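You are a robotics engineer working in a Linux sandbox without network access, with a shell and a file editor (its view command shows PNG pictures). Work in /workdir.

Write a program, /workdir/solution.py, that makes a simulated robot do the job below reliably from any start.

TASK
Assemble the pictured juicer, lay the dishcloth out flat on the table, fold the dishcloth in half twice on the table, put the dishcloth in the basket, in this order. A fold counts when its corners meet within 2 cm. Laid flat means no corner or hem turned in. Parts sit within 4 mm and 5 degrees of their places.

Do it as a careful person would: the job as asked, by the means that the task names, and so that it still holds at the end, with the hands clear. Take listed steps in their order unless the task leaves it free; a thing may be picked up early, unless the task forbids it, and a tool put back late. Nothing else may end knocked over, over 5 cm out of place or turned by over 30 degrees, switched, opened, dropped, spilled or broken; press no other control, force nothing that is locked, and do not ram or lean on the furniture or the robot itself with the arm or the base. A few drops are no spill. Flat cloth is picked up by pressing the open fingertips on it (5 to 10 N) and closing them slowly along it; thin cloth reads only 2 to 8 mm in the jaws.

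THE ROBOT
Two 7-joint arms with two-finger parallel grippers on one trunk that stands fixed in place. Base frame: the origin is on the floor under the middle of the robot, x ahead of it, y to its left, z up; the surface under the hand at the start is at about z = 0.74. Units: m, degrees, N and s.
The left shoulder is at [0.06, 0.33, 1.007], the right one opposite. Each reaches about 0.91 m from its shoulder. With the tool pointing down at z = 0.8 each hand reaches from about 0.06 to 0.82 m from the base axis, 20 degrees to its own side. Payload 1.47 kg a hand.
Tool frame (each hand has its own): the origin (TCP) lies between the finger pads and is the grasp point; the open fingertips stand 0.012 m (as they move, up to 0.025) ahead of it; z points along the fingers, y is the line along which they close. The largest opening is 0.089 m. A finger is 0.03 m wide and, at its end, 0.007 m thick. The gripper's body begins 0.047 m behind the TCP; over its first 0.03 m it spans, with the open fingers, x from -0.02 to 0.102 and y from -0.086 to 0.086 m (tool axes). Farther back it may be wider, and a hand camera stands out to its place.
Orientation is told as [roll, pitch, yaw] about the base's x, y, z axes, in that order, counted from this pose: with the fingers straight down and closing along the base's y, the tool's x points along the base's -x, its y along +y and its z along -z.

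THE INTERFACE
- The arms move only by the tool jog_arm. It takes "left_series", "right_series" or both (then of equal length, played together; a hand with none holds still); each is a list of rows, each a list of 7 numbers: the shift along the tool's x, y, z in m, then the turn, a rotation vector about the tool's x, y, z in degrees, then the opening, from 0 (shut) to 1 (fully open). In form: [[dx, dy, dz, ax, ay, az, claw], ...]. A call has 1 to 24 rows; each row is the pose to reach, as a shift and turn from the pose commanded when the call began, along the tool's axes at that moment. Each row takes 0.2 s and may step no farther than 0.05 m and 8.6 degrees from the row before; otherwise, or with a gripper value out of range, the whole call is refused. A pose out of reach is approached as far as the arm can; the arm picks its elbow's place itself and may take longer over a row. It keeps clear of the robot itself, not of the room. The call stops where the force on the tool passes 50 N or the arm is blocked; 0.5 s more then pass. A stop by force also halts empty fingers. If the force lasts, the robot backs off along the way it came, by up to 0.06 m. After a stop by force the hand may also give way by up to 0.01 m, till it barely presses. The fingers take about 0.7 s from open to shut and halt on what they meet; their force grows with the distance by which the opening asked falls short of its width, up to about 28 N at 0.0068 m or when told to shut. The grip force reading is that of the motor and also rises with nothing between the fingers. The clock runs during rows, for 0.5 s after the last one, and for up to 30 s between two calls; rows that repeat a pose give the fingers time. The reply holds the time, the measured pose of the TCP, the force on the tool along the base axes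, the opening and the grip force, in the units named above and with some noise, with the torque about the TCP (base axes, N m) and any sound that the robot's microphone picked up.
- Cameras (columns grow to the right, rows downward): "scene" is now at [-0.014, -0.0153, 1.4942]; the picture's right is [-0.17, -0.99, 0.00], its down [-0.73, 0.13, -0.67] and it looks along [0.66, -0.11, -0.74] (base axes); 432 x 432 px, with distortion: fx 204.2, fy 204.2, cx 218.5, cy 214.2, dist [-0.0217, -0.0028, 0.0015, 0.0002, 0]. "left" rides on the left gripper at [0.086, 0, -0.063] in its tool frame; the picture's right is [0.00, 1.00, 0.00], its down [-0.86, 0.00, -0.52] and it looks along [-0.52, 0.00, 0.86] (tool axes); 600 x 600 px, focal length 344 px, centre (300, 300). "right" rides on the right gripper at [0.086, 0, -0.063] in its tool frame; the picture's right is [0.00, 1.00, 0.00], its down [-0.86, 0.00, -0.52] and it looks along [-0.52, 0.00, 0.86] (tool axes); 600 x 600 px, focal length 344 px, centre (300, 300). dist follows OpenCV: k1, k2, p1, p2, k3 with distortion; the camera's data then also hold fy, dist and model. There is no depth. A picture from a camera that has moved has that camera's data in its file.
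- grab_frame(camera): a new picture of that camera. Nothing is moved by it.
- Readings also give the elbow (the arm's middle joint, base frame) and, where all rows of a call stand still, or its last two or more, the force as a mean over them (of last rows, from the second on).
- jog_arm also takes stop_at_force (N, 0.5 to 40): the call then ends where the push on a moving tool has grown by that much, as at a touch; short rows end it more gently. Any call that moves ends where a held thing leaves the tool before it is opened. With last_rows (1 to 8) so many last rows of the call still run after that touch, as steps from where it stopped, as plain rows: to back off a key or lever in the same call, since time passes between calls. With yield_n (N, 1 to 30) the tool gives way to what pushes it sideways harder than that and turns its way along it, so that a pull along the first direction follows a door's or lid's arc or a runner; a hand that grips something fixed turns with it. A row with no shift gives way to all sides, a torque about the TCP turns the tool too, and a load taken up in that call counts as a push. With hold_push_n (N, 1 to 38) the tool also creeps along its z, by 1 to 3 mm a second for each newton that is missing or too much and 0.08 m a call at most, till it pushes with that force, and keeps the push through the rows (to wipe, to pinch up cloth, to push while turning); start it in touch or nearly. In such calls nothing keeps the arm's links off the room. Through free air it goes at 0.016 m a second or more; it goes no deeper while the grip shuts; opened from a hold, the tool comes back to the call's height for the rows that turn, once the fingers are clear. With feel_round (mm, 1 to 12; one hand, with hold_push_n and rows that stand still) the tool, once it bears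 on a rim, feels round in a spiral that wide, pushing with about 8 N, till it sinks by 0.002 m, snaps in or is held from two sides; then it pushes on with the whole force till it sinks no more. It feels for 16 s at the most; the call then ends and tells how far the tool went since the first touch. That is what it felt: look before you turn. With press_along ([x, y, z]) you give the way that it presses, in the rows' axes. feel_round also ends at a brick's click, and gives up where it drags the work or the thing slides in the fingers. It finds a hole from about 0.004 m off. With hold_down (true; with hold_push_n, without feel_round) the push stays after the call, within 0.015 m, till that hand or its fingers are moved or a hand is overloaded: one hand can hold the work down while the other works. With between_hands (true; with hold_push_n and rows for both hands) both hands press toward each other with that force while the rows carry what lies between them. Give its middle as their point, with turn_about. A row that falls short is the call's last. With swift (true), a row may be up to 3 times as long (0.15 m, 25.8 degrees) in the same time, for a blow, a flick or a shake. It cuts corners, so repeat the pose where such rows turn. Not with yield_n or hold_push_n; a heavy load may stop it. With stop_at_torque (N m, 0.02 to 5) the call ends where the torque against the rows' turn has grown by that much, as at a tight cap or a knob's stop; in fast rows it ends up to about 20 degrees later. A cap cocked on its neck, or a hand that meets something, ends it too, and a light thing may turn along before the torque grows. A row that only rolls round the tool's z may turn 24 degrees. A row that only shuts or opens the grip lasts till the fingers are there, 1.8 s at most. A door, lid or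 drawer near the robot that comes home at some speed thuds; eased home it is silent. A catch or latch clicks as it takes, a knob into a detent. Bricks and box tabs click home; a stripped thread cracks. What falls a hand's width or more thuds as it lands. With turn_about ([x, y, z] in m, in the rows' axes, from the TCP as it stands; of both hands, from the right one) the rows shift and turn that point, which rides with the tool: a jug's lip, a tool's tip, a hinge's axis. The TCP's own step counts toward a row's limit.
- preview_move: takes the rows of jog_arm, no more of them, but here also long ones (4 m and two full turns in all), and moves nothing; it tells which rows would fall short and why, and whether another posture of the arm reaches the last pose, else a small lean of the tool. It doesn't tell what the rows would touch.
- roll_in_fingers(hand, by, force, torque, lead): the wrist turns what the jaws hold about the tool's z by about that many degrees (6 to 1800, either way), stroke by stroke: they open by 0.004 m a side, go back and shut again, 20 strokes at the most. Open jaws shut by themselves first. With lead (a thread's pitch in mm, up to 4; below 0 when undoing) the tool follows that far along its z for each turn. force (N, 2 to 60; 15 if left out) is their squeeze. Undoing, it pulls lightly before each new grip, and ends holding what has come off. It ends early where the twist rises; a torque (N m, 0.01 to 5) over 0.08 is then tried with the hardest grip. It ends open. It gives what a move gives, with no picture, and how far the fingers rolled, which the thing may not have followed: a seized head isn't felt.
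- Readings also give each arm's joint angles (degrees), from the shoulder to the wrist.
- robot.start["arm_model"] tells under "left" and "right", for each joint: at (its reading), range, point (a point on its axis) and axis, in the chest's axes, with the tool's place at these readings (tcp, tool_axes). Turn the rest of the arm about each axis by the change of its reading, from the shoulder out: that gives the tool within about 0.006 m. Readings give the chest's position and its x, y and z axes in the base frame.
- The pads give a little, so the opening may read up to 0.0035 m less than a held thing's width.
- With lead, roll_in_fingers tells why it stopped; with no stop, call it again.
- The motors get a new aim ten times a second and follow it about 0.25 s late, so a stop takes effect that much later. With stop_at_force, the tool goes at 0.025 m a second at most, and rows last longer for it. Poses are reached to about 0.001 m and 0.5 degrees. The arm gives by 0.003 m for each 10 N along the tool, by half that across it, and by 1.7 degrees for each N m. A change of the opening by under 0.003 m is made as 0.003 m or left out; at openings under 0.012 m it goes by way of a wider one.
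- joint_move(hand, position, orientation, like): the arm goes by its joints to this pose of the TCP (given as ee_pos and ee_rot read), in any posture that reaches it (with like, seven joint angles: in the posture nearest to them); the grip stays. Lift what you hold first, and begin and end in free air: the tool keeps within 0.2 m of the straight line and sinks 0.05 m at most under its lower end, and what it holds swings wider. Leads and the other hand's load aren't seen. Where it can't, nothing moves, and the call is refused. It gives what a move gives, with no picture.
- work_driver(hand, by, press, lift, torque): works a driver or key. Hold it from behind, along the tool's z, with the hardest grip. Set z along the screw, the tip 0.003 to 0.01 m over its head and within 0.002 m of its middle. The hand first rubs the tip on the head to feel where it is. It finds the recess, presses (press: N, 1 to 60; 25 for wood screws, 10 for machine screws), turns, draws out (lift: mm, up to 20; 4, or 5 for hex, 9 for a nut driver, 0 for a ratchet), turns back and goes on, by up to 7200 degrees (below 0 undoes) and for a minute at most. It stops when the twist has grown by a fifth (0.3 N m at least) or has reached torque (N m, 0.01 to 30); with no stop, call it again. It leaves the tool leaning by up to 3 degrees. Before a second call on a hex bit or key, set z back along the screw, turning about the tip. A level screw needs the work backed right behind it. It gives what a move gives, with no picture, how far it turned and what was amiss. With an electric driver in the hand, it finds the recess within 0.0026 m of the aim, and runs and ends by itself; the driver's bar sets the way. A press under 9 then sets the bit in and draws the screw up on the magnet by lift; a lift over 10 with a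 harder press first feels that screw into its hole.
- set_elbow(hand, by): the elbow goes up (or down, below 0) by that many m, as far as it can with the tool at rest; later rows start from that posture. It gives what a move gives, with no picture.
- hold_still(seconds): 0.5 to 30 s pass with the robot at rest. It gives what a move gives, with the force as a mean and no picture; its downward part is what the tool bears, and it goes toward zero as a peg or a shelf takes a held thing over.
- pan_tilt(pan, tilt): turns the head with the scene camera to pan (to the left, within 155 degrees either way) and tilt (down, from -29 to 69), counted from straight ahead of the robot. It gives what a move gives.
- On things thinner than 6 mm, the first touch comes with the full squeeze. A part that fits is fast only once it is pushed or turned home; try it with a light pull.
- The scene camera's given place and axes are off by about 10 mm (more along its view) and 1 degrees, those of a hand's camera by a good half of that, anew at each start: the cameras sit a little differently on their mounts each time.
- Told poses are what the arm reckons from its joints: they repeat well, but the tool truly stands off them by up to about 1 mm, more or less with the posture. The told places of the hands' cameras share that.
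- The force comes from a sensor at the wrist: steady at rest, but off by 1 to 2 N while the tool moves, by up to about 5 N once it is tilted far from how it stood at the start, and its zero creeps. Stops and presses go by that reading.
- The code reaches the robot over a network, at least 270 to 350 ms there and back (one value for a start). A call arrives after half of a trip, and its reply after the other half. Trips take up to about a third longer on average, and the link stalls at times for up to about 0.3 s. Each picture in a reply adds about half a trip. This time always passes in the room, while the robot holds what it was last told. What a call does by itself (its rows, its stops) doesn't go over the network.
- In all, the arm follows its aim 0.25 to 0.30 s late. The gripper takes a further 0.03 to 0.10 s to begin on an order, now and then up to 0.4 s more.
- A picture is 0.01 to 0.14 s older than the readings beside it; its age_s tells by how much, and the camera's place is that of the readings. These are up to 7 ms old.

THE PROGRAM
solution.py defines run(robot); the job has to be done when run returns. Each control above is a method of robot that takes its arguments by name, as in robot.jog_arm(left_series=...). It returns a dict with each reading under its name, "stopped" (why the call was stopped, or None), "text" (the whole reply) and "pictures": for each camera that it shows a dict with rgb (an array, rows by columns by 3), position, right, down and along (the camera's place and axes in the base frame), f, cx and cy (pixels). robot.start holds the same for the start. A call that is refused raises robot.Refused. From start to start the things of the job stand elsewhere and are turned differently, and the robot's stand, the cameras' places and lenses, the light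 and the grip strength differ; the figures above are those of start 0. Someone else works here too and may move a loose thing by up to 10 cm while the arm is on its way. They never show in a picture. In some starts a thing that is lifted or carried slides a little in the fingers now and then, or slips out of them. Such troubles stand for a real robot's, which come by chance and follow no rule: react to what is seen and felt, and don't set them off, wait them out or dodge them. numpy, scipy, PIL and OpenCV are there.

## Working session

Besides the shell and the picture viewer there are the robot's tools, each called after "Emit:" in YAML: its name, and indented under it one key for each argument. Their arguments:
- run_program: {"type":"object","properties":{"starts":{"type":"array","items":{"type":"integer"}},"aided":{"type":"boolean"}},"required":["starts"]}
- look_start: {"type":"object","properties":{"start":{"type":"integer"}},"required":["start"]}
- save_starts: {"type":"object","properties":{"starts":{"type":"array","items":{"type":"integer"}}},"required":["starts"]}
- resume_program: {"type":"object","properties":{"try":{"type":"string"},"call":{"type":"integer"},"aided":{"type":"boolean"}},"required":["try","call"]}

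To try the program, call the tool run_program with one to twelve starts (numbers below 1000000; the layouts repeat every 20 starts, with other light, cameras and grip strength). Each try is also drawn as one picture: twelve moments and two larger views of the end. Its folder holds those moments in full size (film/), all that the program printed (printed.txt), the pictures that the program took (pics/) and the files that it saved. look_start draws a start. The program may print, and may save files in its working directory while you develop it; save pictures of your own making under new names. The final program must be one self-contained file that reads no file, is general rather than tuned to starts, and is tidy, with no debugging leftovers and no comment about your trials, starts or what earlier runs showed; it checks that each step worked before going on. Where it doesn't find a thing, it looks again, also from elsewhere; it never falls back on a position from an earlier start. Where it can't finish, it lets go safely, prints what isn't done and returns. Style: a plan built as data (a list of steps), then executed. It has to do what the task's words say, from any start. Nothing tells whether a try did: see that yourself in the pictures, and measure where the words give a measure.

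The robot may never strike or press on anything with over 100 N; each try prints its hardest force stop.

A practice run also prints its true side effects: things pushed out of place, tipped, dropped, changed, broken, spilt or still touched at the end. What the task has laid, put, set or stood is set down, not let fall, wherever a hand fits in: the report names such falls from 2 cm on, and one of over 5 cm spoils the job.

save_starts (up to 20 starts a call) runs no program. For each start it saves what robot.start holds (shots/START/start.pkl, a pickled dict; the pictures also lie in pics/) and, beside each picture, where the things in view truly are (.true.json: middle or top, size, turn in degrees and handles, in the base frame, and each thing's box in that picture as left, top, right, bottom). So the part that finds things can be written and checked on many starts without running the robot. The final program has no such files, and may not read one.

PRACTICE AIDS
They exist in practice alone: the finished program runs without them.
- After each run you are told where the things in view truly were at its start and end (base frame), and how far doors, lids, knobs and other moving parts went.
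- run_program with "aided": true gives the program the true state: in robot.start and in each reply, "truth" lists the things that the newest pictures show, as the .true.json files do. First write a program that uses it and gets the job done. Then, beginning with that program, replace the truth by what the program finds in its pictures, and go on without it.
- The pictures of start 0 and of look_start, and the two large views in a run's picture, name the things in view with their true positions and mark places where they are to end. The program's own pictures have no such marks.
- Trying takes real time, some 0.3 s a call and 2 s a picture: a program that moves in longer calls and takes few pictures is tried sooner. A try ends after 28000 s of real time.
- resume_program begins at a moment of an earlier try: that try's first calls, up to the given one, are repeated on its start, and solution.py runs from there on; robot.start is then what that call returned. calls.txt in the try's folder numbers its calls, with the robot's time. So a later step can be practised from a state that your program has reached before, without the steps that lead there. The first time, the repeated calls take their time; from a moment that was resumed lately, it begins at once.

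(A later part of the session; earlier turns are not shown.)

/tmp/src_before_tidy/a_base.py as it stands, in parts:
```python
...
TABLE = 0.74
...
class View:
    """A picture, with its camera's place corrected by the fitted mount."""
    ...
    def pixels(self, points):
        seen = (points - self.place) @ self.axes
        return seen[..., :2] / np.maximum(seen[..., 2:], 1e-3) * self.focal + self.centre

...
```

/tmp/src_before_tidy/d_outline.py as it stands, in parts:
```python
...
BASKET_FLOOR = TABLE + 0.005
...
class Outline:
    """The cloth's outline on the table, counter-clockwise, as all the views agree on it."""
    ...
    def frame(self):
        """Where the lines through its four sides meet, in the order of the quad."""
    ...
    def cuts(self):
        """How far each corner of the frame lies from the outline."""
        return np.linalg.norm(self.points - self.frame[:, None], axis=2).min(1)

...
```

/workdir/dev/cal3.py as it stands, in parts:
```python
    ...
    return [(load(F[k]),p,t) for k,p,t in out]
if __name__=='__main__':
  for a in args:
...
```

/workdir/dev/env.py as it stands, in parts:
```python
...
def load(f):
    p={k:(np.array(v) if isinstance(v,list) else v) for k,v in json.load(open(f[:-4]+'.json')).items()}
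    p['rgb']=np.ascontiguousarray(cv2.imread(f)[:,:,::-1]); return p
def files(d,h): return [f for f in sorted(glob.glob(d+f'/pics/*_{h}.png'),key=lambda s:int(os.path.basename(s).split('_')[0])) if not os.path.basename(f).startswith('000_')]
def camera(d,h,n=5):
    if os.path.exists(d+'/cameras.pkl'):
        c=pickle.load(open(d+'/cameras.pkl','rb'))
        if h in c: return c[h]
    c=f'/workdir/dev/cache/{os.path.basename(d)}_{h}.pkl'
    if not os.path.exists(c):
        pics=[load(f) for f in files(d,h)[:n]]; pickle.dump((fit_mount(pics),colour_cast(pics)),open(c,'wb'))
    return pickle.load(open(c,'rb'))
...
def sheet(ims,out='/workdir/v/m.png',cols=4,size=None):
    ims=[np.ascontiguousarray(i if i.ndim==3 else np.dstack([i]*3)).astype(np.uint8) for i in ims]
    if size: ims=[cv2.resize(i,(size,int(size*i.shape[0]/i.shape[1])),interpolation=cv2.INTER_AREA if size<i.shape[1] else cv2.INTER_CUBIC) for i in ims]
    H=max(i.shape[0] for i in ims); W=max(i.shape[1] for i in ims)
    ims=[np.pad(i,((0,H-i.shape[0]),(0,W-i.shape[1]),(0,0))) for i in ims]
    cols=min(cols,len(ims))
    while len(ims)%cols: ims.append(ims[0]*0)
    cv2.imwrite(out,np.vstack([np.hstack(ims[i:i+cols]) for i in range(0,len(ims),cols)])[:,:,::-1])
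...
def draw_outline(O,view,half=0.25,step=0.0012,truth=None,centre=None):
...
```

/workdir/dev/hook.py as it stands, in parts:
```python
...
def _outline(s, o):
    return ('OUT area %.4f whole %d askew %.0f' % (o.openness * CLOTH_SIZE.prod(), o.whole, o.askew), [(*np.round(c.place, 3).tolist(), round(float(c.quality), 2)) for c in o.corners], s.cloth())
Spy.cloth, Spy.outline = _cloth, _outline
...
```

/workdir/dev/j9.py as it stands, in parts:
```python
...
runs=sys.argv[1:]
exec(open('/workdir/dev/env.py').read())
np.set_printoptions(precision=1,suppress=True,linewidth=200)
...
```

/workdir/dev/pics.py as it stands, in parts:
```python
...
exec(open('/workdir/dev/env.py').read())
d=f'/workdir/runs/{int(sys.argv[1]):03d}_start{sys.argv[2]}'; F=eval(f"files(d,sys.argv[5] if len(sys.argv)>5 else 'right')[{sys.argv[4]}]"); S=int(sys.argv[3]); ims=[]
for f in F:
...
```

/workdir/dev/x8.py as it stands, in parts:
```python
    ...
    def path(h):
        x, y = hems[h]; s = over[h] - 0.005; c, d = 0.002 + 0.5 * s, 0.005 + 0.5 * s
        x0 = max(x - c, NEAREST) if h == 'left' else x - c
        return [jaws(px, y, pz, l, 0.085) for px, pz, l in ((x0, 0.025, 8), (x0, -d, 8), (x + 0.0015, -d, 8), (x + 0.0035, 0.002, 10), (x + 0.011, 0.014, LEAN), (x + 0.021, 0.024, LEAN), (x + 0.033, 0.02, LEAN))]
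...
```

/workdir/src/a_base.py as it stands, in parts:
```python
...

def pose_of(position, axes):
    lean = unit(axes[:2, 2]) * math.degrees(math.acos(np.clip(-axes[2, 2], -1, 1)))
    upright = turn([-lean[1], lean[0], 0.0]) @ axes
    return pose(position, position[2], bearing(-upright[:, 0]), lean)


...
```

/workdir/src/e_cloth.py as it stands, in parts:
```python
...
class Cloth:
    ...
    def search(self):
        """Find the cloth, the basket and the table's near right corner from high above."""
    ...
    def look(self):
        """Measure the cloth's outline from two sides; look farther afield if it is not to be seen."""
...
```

```bash
cd /workdir && cat > dev/ulooks.py <<'E'
"""ulooks.py RUN START [first last]: outlines of all look() pairs of an unaided run (top-down), with frame measures"""
exec(open('/workdir/dev/env.py').read())
def pairs(d):
    F=files(d,'right'); cam=camera(d,'right',10); P=[json.load(open(f[:-4]+'.json')) for f in F]; out=[]
    for i in range(11,len(F)):
        a,b=P[i-1],P[i]; sl=lambda p:np.degrees(np.arctan2(p['along'][0],-p['along'][2]))
        if min(a['position'][2],b['position'][2])>1.1 and abs(sl(a)+15)<3 and abs(sl(b)+31)<3: out.append(('look',F[i-1],F[i]))
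        elif min(a['position'][2],b['position'][2])>1.1 and abs(sl(a)-10)<3 and abs(sl(b)-15)<3: out.append(('basket',F[i-1],F[i]))
    return cam,out
num=lambda f:int(os.path.basename(f).split('_')[0])
if __name__=='__main__':
    d=f'/workdir/runs/{int(sys.argv[1]):03d}_start{sys.argv[2]}'; lo,hi=map(int,sys.argv[3:5]) if len(sys.argv)>3 else (0,9999)
    cam,out=pairs(d); ims=[]
    for kind,a,b in out:
        if kind!='look' or not lo<=num(b)<=hi: continue
        V=[View(load(f),*cam) for f in (a,b)]
        try: O=Outline(V,(0.45,-0.35))
        except Trouble: continue
        im=draw_outline(O,V[0],half=0.33,step=0.33/200,centre=np.array([0.5,-0.4]))
        cv2.putText(im,'%d %.2f'%(num(b),O.openness),(5,16),0,.6,(255,255,255),2); ims.append(im)
        try: print(num(b),'%.2f'%O.openness,O.centre.round(3),'sides',(1000*np.linalg.norm(O.sides,axis=1)).round(),'cuts',(1000*O.cuts).round(),'askew %.0f'%O.askew,[c.round(3).tolist() for c in O.frame])
        except Trouble: print(num(b),'%.2f'%O.openness)
    sheet(ims,cols=5 if len(ims)>8 else 4,size=300 if len(ims)>8 else 340)
E
python3 dev/ulooks.py 64 183 290 700
```

```text
295 1.00 [ 0.446 -0.324] sides [394. 295. 395. 296.] cuts [3. 1. 2. 2.] askew 1 [[0.296, -0.128], [0.301, -0.522], [0.596, -0.521], [0.592, -0.126]]
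322 0.50 [ 0.426 -0.325] sides [393. 149. 398. 148.] cuts [2. 3. 5. 5.] askew 1 [[0.35, -0.129], [0.355, -0.521], [0.504, -0.523], [0.498, -0.125]]
335 0.46 [ 0.427 -0.451] sides [335. 143. 404. 154.] cuts [ 1.  1. 23. 15.] askew -35 [[0.463, -0.26], [0.288, -0.545], [0.371, -0.662], [0.601, -0.329]]
347 0.45 [ 0.48  -0.541] sides [146. 334. 151. 395.] cuts [19.  1.  1.  8.] askew 10 [[0.27, -0.499], [0.327, -0.633], [0.659, -0.589], [0.661, -0.438]]
353 0.47 [ 0.484 -0.541] sides [145. 358. 151. 403.] cuts [19.  1.  2.  8.] askew 10 [[0.27, -0.498], [0.327, -0.631], [0.682, -0.588], [0.668, -0.437]]
365 0.47 [ 0.482 -0.547] sides [146. 350. 153. 406.] cuts [24.  1.  1. 11.] askew 7 [[0.268, -0.493], [0.325, -0.627], [0.674, -0.604], [0.671, -0.451]]
378 0.47 [ 0.482 -0.548] sides [146. 348. 152. 405.] cuts [24.  1.  1. 11.] askew 6 [[0.267, -0.493], [0.325, -0.627], [0.672, -0.607], [0.671, -0.455]]
387 0.47 [ 0.482 -0.548] sides [146. 348. 153. 405.] cuts [24.  1.  1. 11.] askew 6 [[0.268, -0.493], [0.325, -0.627], [0.672, -0.607], [0.671, -0.454]]
392 0.47 [ 0.482 -0.548] sides [146. 348. 152. 405.] cuts [24.  1.  1. 11.] askew 6 [[0.268, -0.493], [0.325, -0.627], [0.672, -0.607], [0.671, -0.455]]
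418 0.32 [ 0.45 -0.29] sides [367. 128. 386.  83.] cuts [ 1.  1. 17.  5.] askew 4 [[0.401, -0.102], [0.41, -0.468], [0.534, -0.499], [0.482, -0.116]]
423 0.31 [ 0.451 -0.297] sides [364. 129. 389.  80.] cuts [ 8.  1. 17.  4.] askew 4 [[0.405, -0.103], [0.409, -0.467], [0.534, -0.502], [0.484, -0.117]]
465 0.72 [ 0.358 -0.341] sides [387. 183. 391. 249.] cuts [ 9.  2. 17.  7.] askew -11 [[0.28, -0.13], [0.259, -0.516], [0.437, -0.561], [0.524, -0.18]]
500 1.00 [ 0.429 -0.311] sides [390. 298. 393. 297.] cuts [ 3. 12.  2.  2.] askew -1 [[0.284, -0.114], [0.276, -0.504], [0.574, -0.511], [0.581, -0.118]]
515 1.00 [ 0.428 -0.312] sides [391. 299. 392. 297.] cuts [2. 3. 2. 2.] askew -1 [[0.284, -0.114], [0.276, -0.505], [0.574, -0.51], [0.582, -0.118]]
536 0.50 [ 0.412 -0.313] sides [398. 147. 391. 149.] cuts [3. 7. 3. 4.] askew 1 [[0.334, -0.116], [0.343, -0.514], [0.49, -0.505], [0.482, -0.115]]
548 0.46 [ 0.418 -0.441] sides [336. 140. 405. 154.] cuts [ 1.  1. 25. 15.] askew -28 [[0.432, -0.246], [0.294, -0.552], [0.385, -0.659], [0.576, -0.301]]
561 0.43 [ 0.48  -0.541] sides [146. 319. 151. 380.] cuts [20.  0.  1.  8.] askew 12 [[0.276, -0.503], [0.334, -0.638], [0.649, -0.583], [0.65, -0.433]]
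566 0.48 [ 0.489 -0.539] sides [146. 362. 151. 401.] cuts [19.  0.  1.  8.] askew 11 [[0.276, -0.503], [0.334, -0.636], [0.691, -0.579], [0.67, -0.43]]
579 0.46 [ 0.484 -0.547] sides [142. 344. 152. 399.] cuts [22.  1.  1. 11.] askew 8 [[0.275, -0.5], [0.331, -0.631], [0.674, -0.603], [0.671, -0.452]]
591 0.46 [ 0.484 -0.547] sides [142. 343. 152. 399.] cuts [22.  0.  0. 11.] askew 7 [[0.275, -0.5], [0.332, -0.631], [0.674, -0.604], [0.671, -0.453]]
600 0.46 [ 0.484 -0.547] sides [143. 343. 152. 399.] cuts [22.  0.  1. 12.] askew 7 [[0.275, -0.5], [0.332, -0.631], [0.673, -0.605], [0.671, -0.453]]
605 0.46 [ 0.484 -0.547] sides [142. 344. 152. 399.] cuts [22.  0.  0. 11.] askew 7 [[0.275, -0.5], [0.331, -0.63], [0.674, -0.604], [0.671, -0.453]]
630 0.27
664 0.34
```

View /workdir/v/m.png

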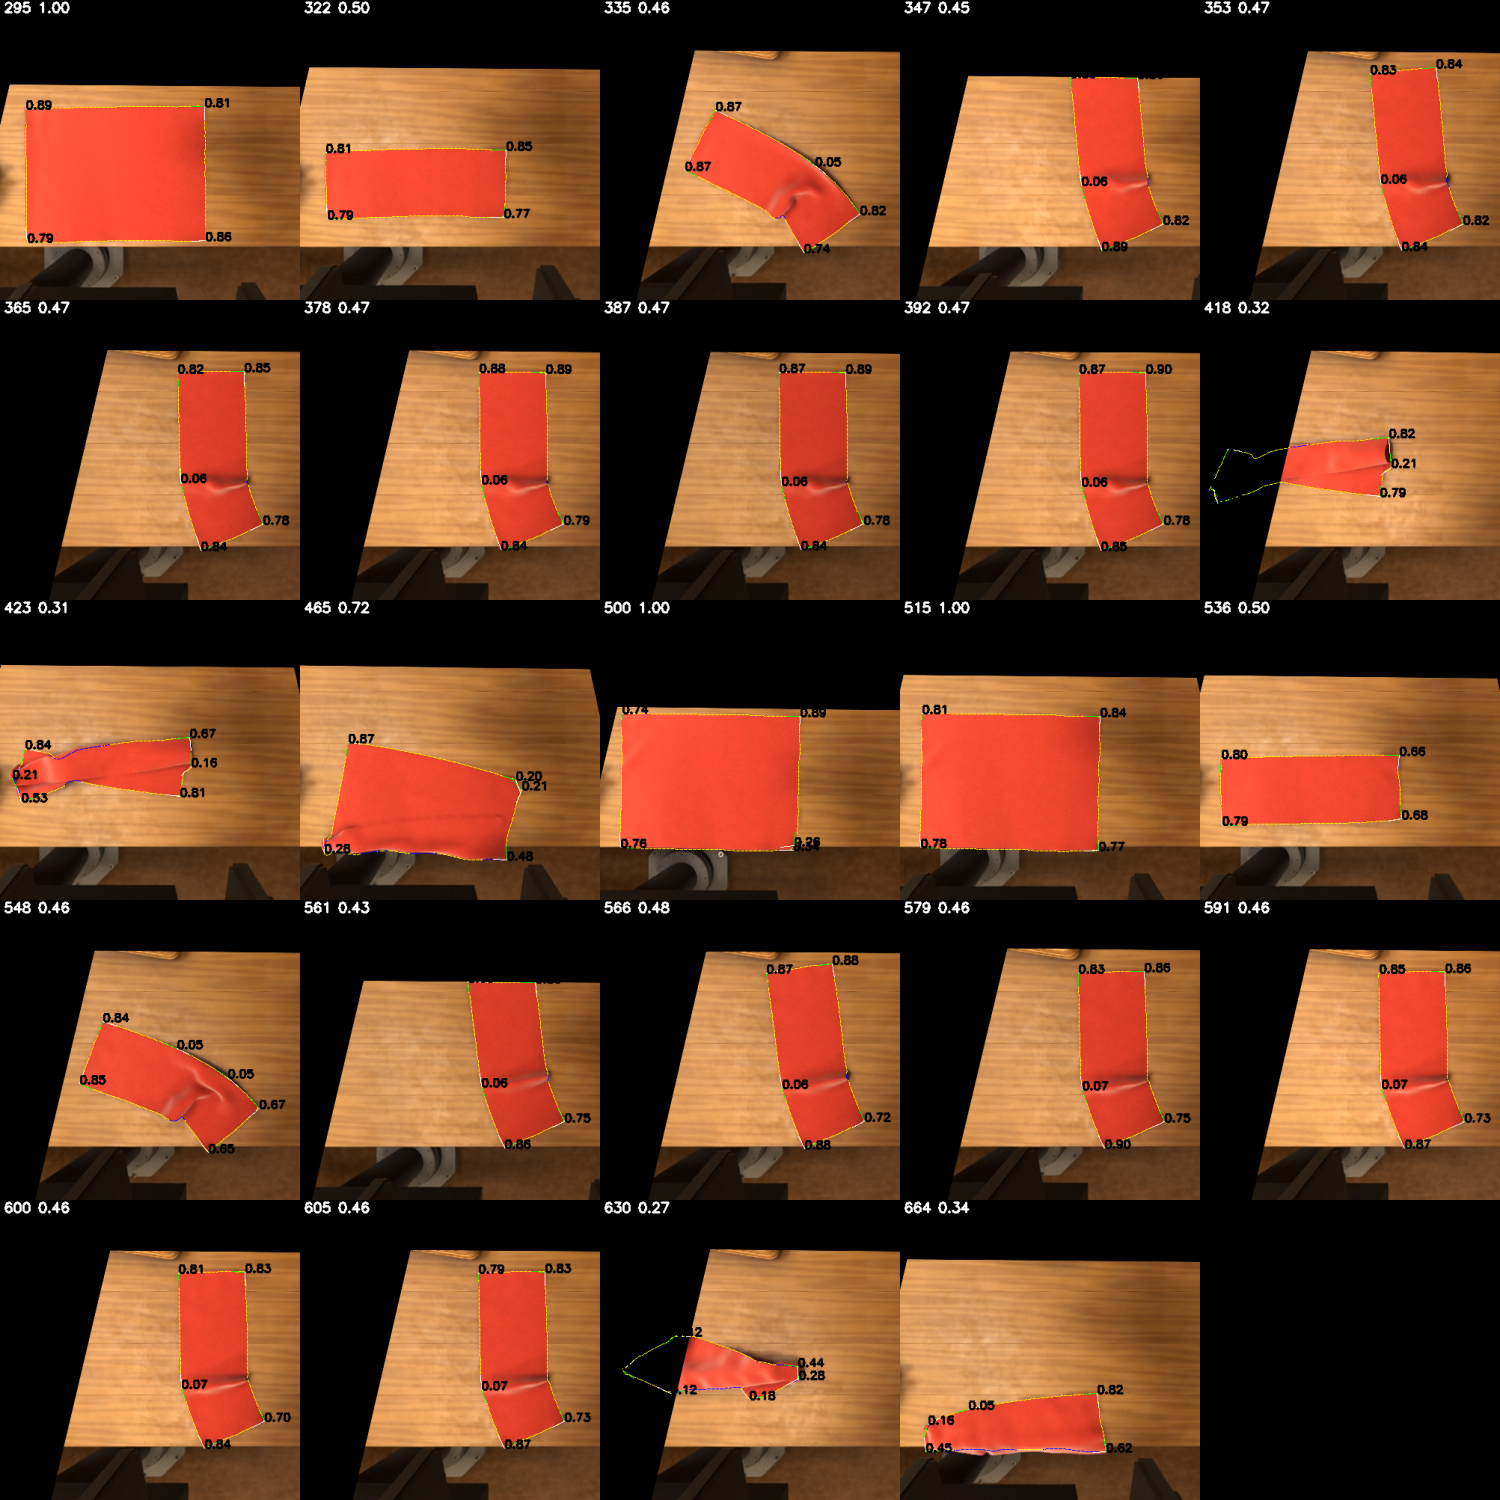

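```bash
cd /workdir && ls runs/064_start188/pics | grep png | head -48 | tr '\n' ' '; sed -n 100,135p runs/064_start188/calls.txt | tr '\n' ';'; python3 - <<'E'
exec(open('/workdir/dev/env.py').read())
F=files('/workdir/runs/064_start188','left')
ims=[]
for f in F[20:36]:
    im=load(f)['rgb'].copy(); cv2.putText(im,os.path.basename(f),(5,26),0,1,(255,255,255),2); ims.append(im)
sheet(ims,cols=4,size=360)
E
```

```text
000_left.png 000_right.png 000_scene.png 006_left.png 008_left.png 011_left.png 013_left.png 016_left.png 019_left.png 023_left.png 026_left.png 028_left.png 031_left.png 033_left.png 049_left.png 053_left.png 056_left.png 070_left.png 073_left.png 075_left.png 090_left.png 093_left.png 095_left.png 113_left.png 116_left.png 119_left.png 134_left.png 136_left.png 140_left.png 142_left.png 144_left.png 147_left.png 149_left.png 151_left.png 153_left.png 171_left.png 173_left.png 177_left.png 179_left.png 181_left.png 183_left.png 185_left.png 187_left.png 190_left.png 196_left.png 198_left.png 201_left.png 205_left.png 100 231.0 s jog_arm;101 233.5 s joint_move;102 235.0 s jog_arm;103 236.4 s jog_arm;104 240.0 s jog_arm;105 240.5 s grab_frame;106 245.0 s jog_arm;107 245.4 s grab_frame;108 247.9 s jog_arm;109 252.3 s joint_move;110 252.7 s grab_frame;111 254.3 s joint_move;112 254.8 s grab_frame;113 257.8 s joint_move;114 258.1 s grab_frame;115 261.0 s joint_move;116 261.3 s grab_frame;117 263.6 s joint_move;118 264.0 s grab_frame;119 268.8 s jog_arm;120 269.1 s grab_frame;121 274.1 s jog_arm;122 274.4 s grab_frame;123 276.2 s jog_arm;124 279.5 s jog_arm;125 282.0 s jog_arm;126 283.5 s jog_arm;127 289.3 s jog_arm;128 290.7 s jog_arm;129 292.1 s jog_arm;130 293.7 s jog_arm;131 299.4 s jog_arm;132 300.9 s jog_arm;133 303.3 s jog_arm;134 305.1 s jog_arm;135 306.5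 s jog_arm;
```

View /workdir/v/m.png

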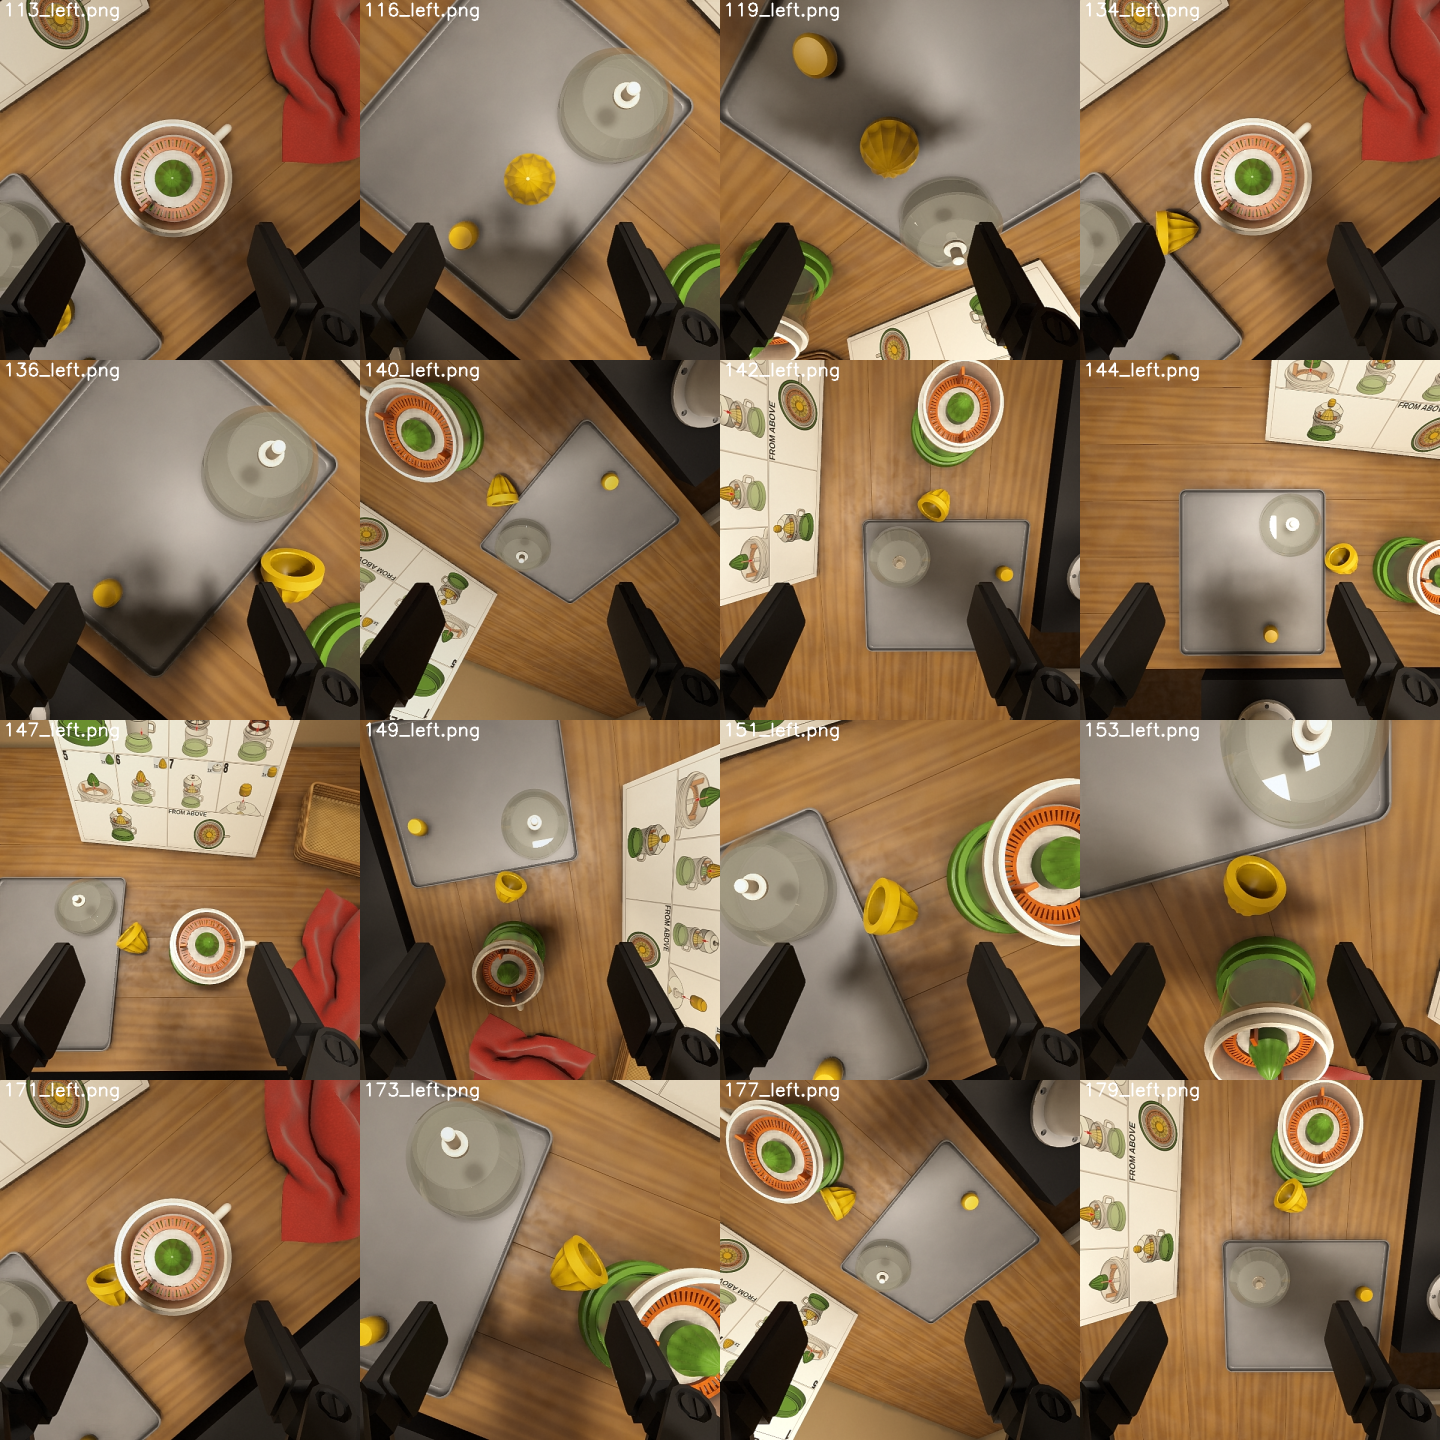

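```bash
cd /workdir && sed -n 86,104p runs/064_start188/calls.txt | tr '\n' ';'; echo; python3 - <<'E'
import glob,re
n=0;ev=[]
seen=set()
for d in sorted(glob.glob('/workdir/runs/*_start*')):
    try: L=open(d+'/log.txt').read().split('\n')
    except: continue
    if not any(l.startswith('===== grip') for l in L) and not any(l.startswith('=====') for l in L): continue
    n+=1; part=None; seen.add(d.split('start')[1])
    for i,l in enumerate(L):
        if l.startswith('====='): part=l[6:]
        if l.startswith('STEP find the dish') or l.startswith('table '): break
        if 'left the tool' in l and part:
            nxt=next((x for x in L[i:] if x.startswith(('RETRY','sits'))),'')
            m=re.search(r'#(\d+) .*?l (\[.*?\])',l)
            print(d[14:],part,m[1],m[2],'feel' if 'feel_round' in l else 'stop' if 'stop_at' in l else 'move',nxt[-70:])
print(n,len(seen))
E
```

```text
86 196.2 s jog_arm;87 199.7 s jog_arm;88 200.0 s grab_frame;89 206.1 s jog_arm;90 206.5 s grab_frame;91 211.2 s jog_arm;92 211.6 s grab_frame;93 213.3 s jog_arm;94 214.6 s jog_arm;95 215.9 s jog_arm;96 219.3 s jog_arm;97 221.8 s jog_arm;98 223.2 s jog_arm;99 229.4 s jog_arm;100 231.0 s jog_arm;101 233.5 s joint_move;102 235.0 s jog_arm;103 236.4 s jog_arm;104 240.0 s jog_arm;
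013_start21 lemon cone 120 [0.5218, 0.3514, 0.7916] move RETRY (([0.522, 0.352, 0.744]), 0, -90.0)
013_start21 lemon cone 121 [0.5217, 0.351, 0.8992] move RETRY (([0.522, 0.352, 0.744]), 0, -90.0)
013_start29 sieve 88 [0.4663, 0.2071, 0.9114] move RETRY (([0.473, 0.206, 0.74 ]), 0, -9.0)
055_start86 lime cone 295 [0.3894, 0.1359, 0.9146] move RETRY (([0.421, 0.095, 0.723]), 121, 47.0)
055_start87 lime cone 95 [0.3077, 0.0985, 0.9278] move RETRY (([ 0.166, -0.059,  0.728]), 106, 43.0)
056_start119 strainer 49 [0.3556, 0.4296, 0.897] move RETRY (([0.359, 0.429, 0.744]), 0, -83.0)
056_start119 strainer 74 [0.4344, 0.4274, 0.8978] move RETRY (([0.435, 0.43 , 0.744]), 0, -90.0)
059_start134 strainer 46 [0.3958, 0.3182, 0.7958] move RETRY (([0.397, 0.318, 0.744]), 0, -84.0)
060_start151 dome 155 [0.4103, 0.064, 1.0076] move RETRY (([0.466, 0.163, 0.708]), 153, 3.0)
060_start152 dome 143 [0.5255, 0.1835, 0.9777] move RETRY (([0.532, 0.188, 0.744]), 0, -96.0)
061_start108 strainer 54 [0.3021, 0.4162, 0.8978] move RETRY (([0.293, 0.431, 0.744]), 0, -82.0)
061_start108 grip 323 [0.388, 0.0476, 0.9409] move RETRY (([0.388, 0.047, 0.89 ]), 0, 47.0)
061_start136 grip 251 [0.4966, 0.1466, 0.9505] move RETRY (([0.494, 0.148, 0.89 ]), 0, 165.0)
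062_start166 dome 118 [0.5718, 0.153, 0.9924] move RETRY (([0.586, 0.196, 0.744]), 0, -94.0)
062_start172 sieve 65 [0.5115, 0.0002, 0.9124] move RETRY (([ 0.553, -0.092,  0.74 ]), 0, 113.0)
063_start157 strainer 49 [0.3788, 0.1258, 0.8634] feel RETRY (([0.383, 0.124, 0.819]), 0, 152.0)
120 75
```

```bash
cd /workdir && cat > dev/uend.py <<'E'
"""uend.py RUN STARTS: last table look and in-basket look of unaided runs"""
exec(open('/workdir/dev/ulooks.py').read().replace("__name__=='__main__'","False"))
ims=[]
for s in sys.argv[2:]:
    d=f'/workdir/runs/{int(sys.argv[1]):03d}_start{s}'; cam,out=pairs(d)
    looks=[i for i,o in enumerate(out) if o[0]=='look']
    for i in [looks[-2],looks[-1],len(out)-1]:
        kind,a,b=out[i]; V=[View(load(f),*cam) for f in (a,b)]
        z=TABLE+0.002 if kind=='look' else BASKET_FLOOR+0.003
        O=Outline(V,(0.55,-0.35),z=z); half=max(0.14,np.ptp(O.points,axis=0).max()*0.6)
        im=draw_outline(O,V[0],half=half,step=half/200); cv2.putText(im,'%s %d %s'%(s,num(b),kind),(5,16),0,.6,(255,255,255),2); ims.append(im)
        try: print(s,num(b),kind,'sides',(1000*np.linalg.norm(O.sides,axis=1)).round(),'cuts',(1000*O.cuts).round(),'raised %.1f'%(1000*O.raised.max()))
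        except Trouble: pass
sheet(ims,cols=3 if len(ims)<10 else 6,size=400 if len(ims)<10 else 260)
E
python3 dev/uend.py 64 187 181
```

```text
187 455 look sides [146. 393. 148. 403.] cuts [ 3.  2.  3. 14.] raised 6.5
187 475 look sides [150. 199. 148. 200.] cuts [2. 3. 5. 4.] raised 6.9
187 528 basket sides [202. 146. 199. 155.] cuts [13.  3.  2.  5.] raised 6.1
181 851 look sides [145. 394. 145. 399.] cuts [1. 2. 2. 6.] raised 5.7
181 871 look sides [150. 198. 147. 197.] cuts [2. 4. 2. 4.] raised 6.2
181 925 basket sides [197. 146. 195. 148.] cuts [7. 3. 2. 2.] raised 4.6
```

View /workdir/v/m.png

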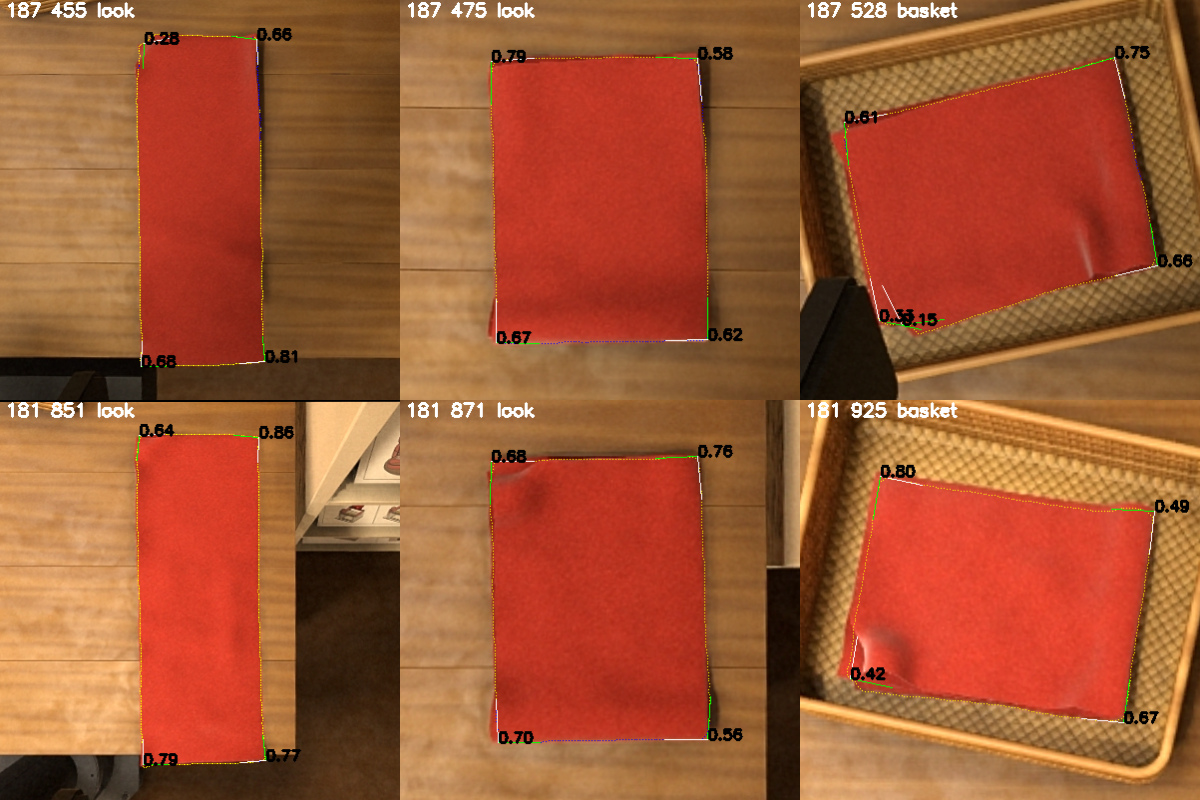

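```bash
cd /workdir && python3 dev/ulooks.py 64 187 0 460 | cut -c1-110; cp v/m.png v/a.png; python3 - <<'E'
exec(open('/workdir/dev/ulooks.py').read().replace("__name__=='__main__'","False"))
d='/workdir/runs/064_start187'; cam,out=pairs(d); ims=[]
L=[o for o in out if o[0]=='look']
for kind,a,b in L[-6:-1]:
    V=[View(load(f),*cam) for f in (a,b)]; O=Outline(V,(0.55,-0.35))
    for k in range(4):
        im=draw_outline(O,V[0],half=0.05,step=0.05/120,centre=O.frame[k]); cv2.putText(im,'%d c%d %.0f'%(num(b),k,1000*O.cuts[k]),(5,16),0,.6,(255,255,255),2); ims.append(im)
sheet(ims,cols=4,size=240)
E
```

```text
204 0.43 [ 0.395 -0.44 ] sides [219. 270. 151. 268.] cuts [15. 17.  1.  1.] askew -25 [[0.303, -0.287], [0.231
256 0.91 [ 0.396 -0.366] sides [385. 300. 351. 275.] cuts [14.  7.  4.  1.] askew 5 [[0.238, -0.189], [0.262, 
292 0.97 [ 0.406 -0.369] sides [374. 297. 399. 292.] cuts [ 5.  0.  6. 11.] askew -2 [[0.264, -0.181], [0.254,
327 0.91 [ 0.372 -0.357] sides [370. 255. 394. 304.] cuts [14.  2.  3. 11.] askew -7 [[0.244, -0.151], [0.221,
363 0.96 [ 0.369 -0.355] sides [383. 290. 394. 285.] cuts [6. 1. 5. 6.] askew 10 [[0.197, -0.184], [0.261, -0.
398 0.99 [ 0.399 -0.349] sides [393. 295. 394. 294.] cuts [3. 4. 4. 3.] askew 0 [[0.252, -0.155], [0.252, -0.5
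425 0.50 [ 0.382 -0.344] sides [400. 151. 398. 142.] cuts [14.  3.  6.  3.] askew -2 [[0.317, -0.14], [0.3, -0
437 0.44 [ 0.33  -0.484] sides [140. 410. 148. 325.] cuts [ 0. 22. 17.  5.] askew 28 [[0.171, -0.5], [0.18, -0
450 0.50 [ 0.376 -0.536] sides [146. 392. 149. 398.] cuts [ 3.  2.  2. 10.] askew 1 [[0.176, -0.465], [0.181, 
455 0.50 [ 0.377 -0.535] sides [146. 393. 148. 403.] cuts [ 3.  2.  3. 14.] askew 1 [[0.175, -0.465], [0.18, -
```

View /workdir/v/m.png

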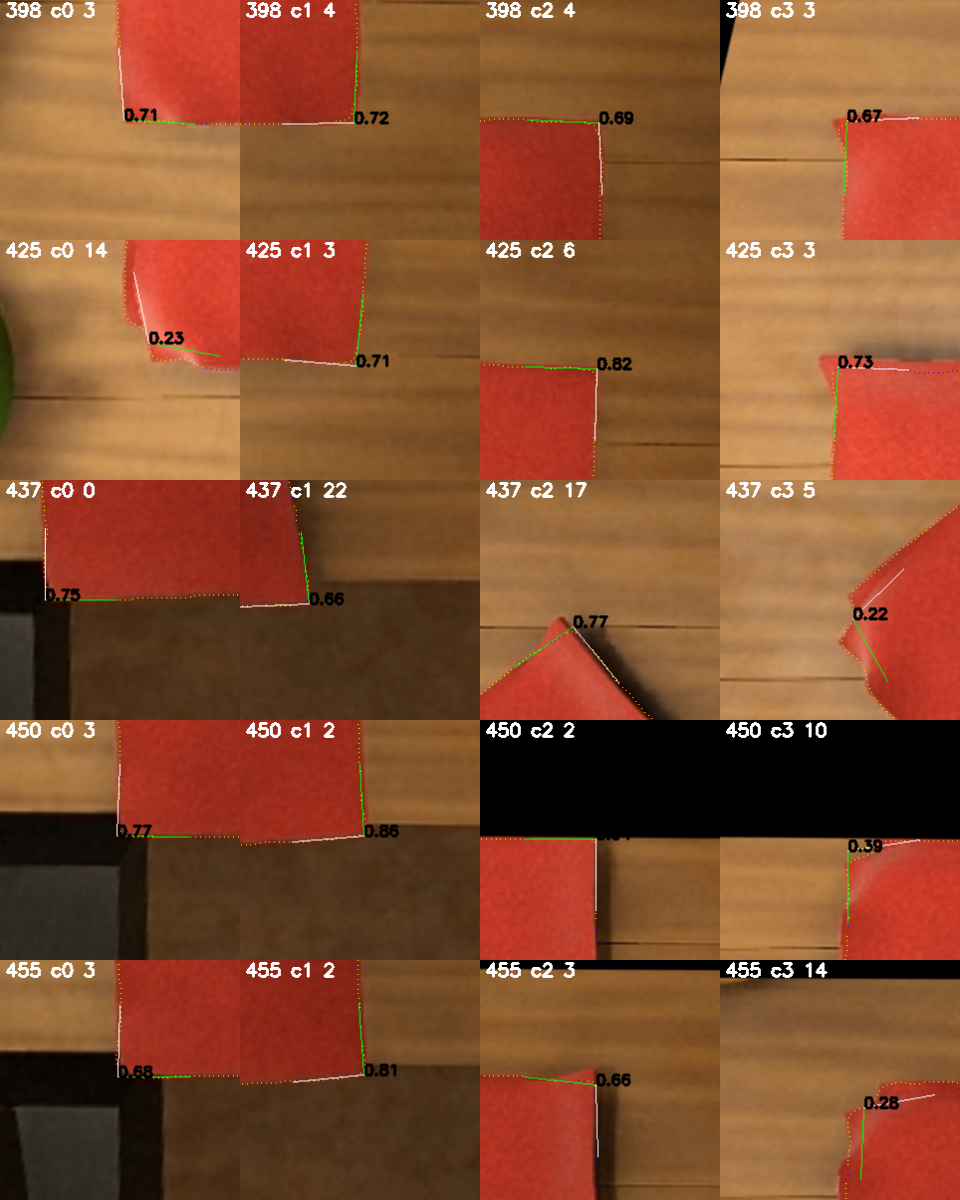

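```bash
cd /workdir && grep -h "^locate l[ie]m" runs/06[0-3]_*/log.txt | sed 's/.*locate \(l[a-z]*\).*score=\([0-9.]*\).*/\1 \2/' | sort -k1,1 -k2,2n | awk '{a[$1]=a[$1]" "substr($2,1,4)} END{for(k in a)print k, substr(a[k],1,200)}'; grep -h "^take" -B3 runs/06[0-3]_*/log.txt | grep -c take; for s in 86 87; do grep -n -A14 "left the tool" runs/055_start$s/log.txt | grep "locate\|far\|search l\|RETRY" | cut -c1-170; grep "^search lime\|^locate lime" runs/055_start$s/log.txt | cut -c1-170 | tail -4; done; cat > /tmp/t.py <<'E'
exec(open('/workdir/dev/env.py').read())
ims=[]
def crop(d,names,p):
    cam=camera(d,'left')
    for n in names:
        V=View(load(f'{d}/pics/{n}_left.png'),*cam); c=V.pixels(np.array(p)); k=int(0.05*344/np.linalg.norm(V.place-p))
        ims.append(cv2.resize(cv2.getRectSubPix(V.rgb,(2*k,2*k),tuple(map(float,c))),(300,300),interpolation=cv2.INTER_CUBIC))
crop('/workdir/runs/064_start188',['140','147','151','153'],[0.42,0.15,0.765])
for s,p in ((86,[0.421,0.095,0.755]),(87,[0.166,-0.059,0.755])):
    d=f'/workdir/runs/055_start{s}'; F=files(d,'left'); print([os.path.basename(f)[:3] for f in F][-14:])
    crop(d,[os.path.basename(f)[:3] for f in F[-5:-1]],p)
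sheet(ims,cols=4)
E
python3 /tmp/t.py
```

```text
lime  0.05 1.11 1.12 1.13 1.13 1.13 1.13 1.13 1.13 1.14 1.14 1.14 1.14 1.14 1.14 1.14 1.14 1.14 1.14 1.14 1.14 1.14 1.14 1.14 1.14 1.15 1.15 1.15 1.15 1.15 1.15 1.15 1.15 1.15 1.15 1.15 1.15 1.15 1.15 1.15
lemon   0.07 1.12 1.13 1.14 1.14 1.14 1.15 1.15 1.15 1.15 1.16 1.16 1.16 1.16 1.16 1.16 1.16 1.16 1.16 1.16 1.16 1.16 1.16 1.16 1.17 1.17 1.17 1.17 1.17 1.17 1.17 1.17 1.17 1.17 1.17 1.17 1.18 1.18 1.18 1.1
382
414-RETRY (([0.421, 0.095, 0.723]), 121, 47.0)
417-locate sieve (foot=([ 0.4429, -0.0379,  0.823 ]), score=0.9925144910812378, tilt=(0.0, 0.0)) (([ 0.443, -0.042,  0.823]), 10, -89.0)
420-locate lime cone (foot=([0.3864, 0.1677, 0.744 ]), score=0.06857997179031372, tilt=(0.0, 0.0)) (([0.421, 0.095, 0.723]), 121, 47.0)
421-  far (foot=([0.4219, 0.0942, 0.744 ]), score=0.8951717615127563, tilt=(0.0, 0.0))
locate lime cone (foot=([0.4235, 0.0891, 0.74  ]), score=0.927103579044342, tilt=(0.0, 0.0)) (([0.421, 0.095, 0.723]), 121, 47.0)
locate lime cone (foot=([0.4226, 0.0889, 0.74  ]), score=0.917449414730072, tilt=(0.0, 0.0)) (([0.421, 0.095, 0.723]), 121, 47.0)
locate lime cone (foot=([0.4233, 0.0885, 0.74  ]), score=0.920019268989563, tilt=(0.0, 0.0)) (([0.421, 0.095, 0.723]), 121, 47.0)
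locate lime cone (foot=([0.4233, 0.0884, 0.74  ]), score=0.9027537107467651, tilt=(0.0, 0.0)) (([0.421, 0.095, 0.723]), 121, 47.0)
152-RETRY (([ 0.166, -0.059,  0.728]), 106, 43.0)
155-locate sieve (foot=([ 0.3092, -0.0289,  0.823 ]), score=0.7841503024101257, tilt=(0.0, 0.0)) (([ 0.309, -0.028,  0.823]), 0, 103.0)
158-locate lime cone (foot=([0.3106, 0.1558, 0.744 ]), score=0.061367545276880264, tilt=(0.0, 0.0)) (([ 0.166, -0.059,  0.729]), 105, 40.0)
159-  far (foot=([0.2521, 0.1433, 0.744 ]), score=0.3380802571773529, tilt=(0.0, 0.0))
search lime cone (foot=([0.771, 0.255, 0.744]), score=0.654484748840332, tilt=(0.0, 0.0)) (([ 0.173, -0.054,  0.718]), 139, -11.0)
locate lime cone (foot=([0.766 , 0.2485, 0.744 ]), score=0.2848503589630127, tilt=(0.0, 0.0)) (([ 0.173, -0.054,  0.718]), 139, -11.0)
locate lime cone (foot=([0.8955, 0.3075, 0.744 ]), score=0.11162947118282318, tilt=(0.0, 0.0)) (([ 0.172, -0.054,  0.717]), 139, -11.0)
search lime cone (foot=([0.275, 0.227, 0.744]), score=0.6098594665527344, tilt=(0.0, 0.0)) (([ 0.173, -0.054,  0.718]), 139, -11.0)
['364', '366', '368', '370', '372', '374', '377', '379', '381', '383', '385', '387', '389', '391']
['230', '232', '236', '239', '241', '243', '245', '247', '249', '254', '256', '258', '260', '262']
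```

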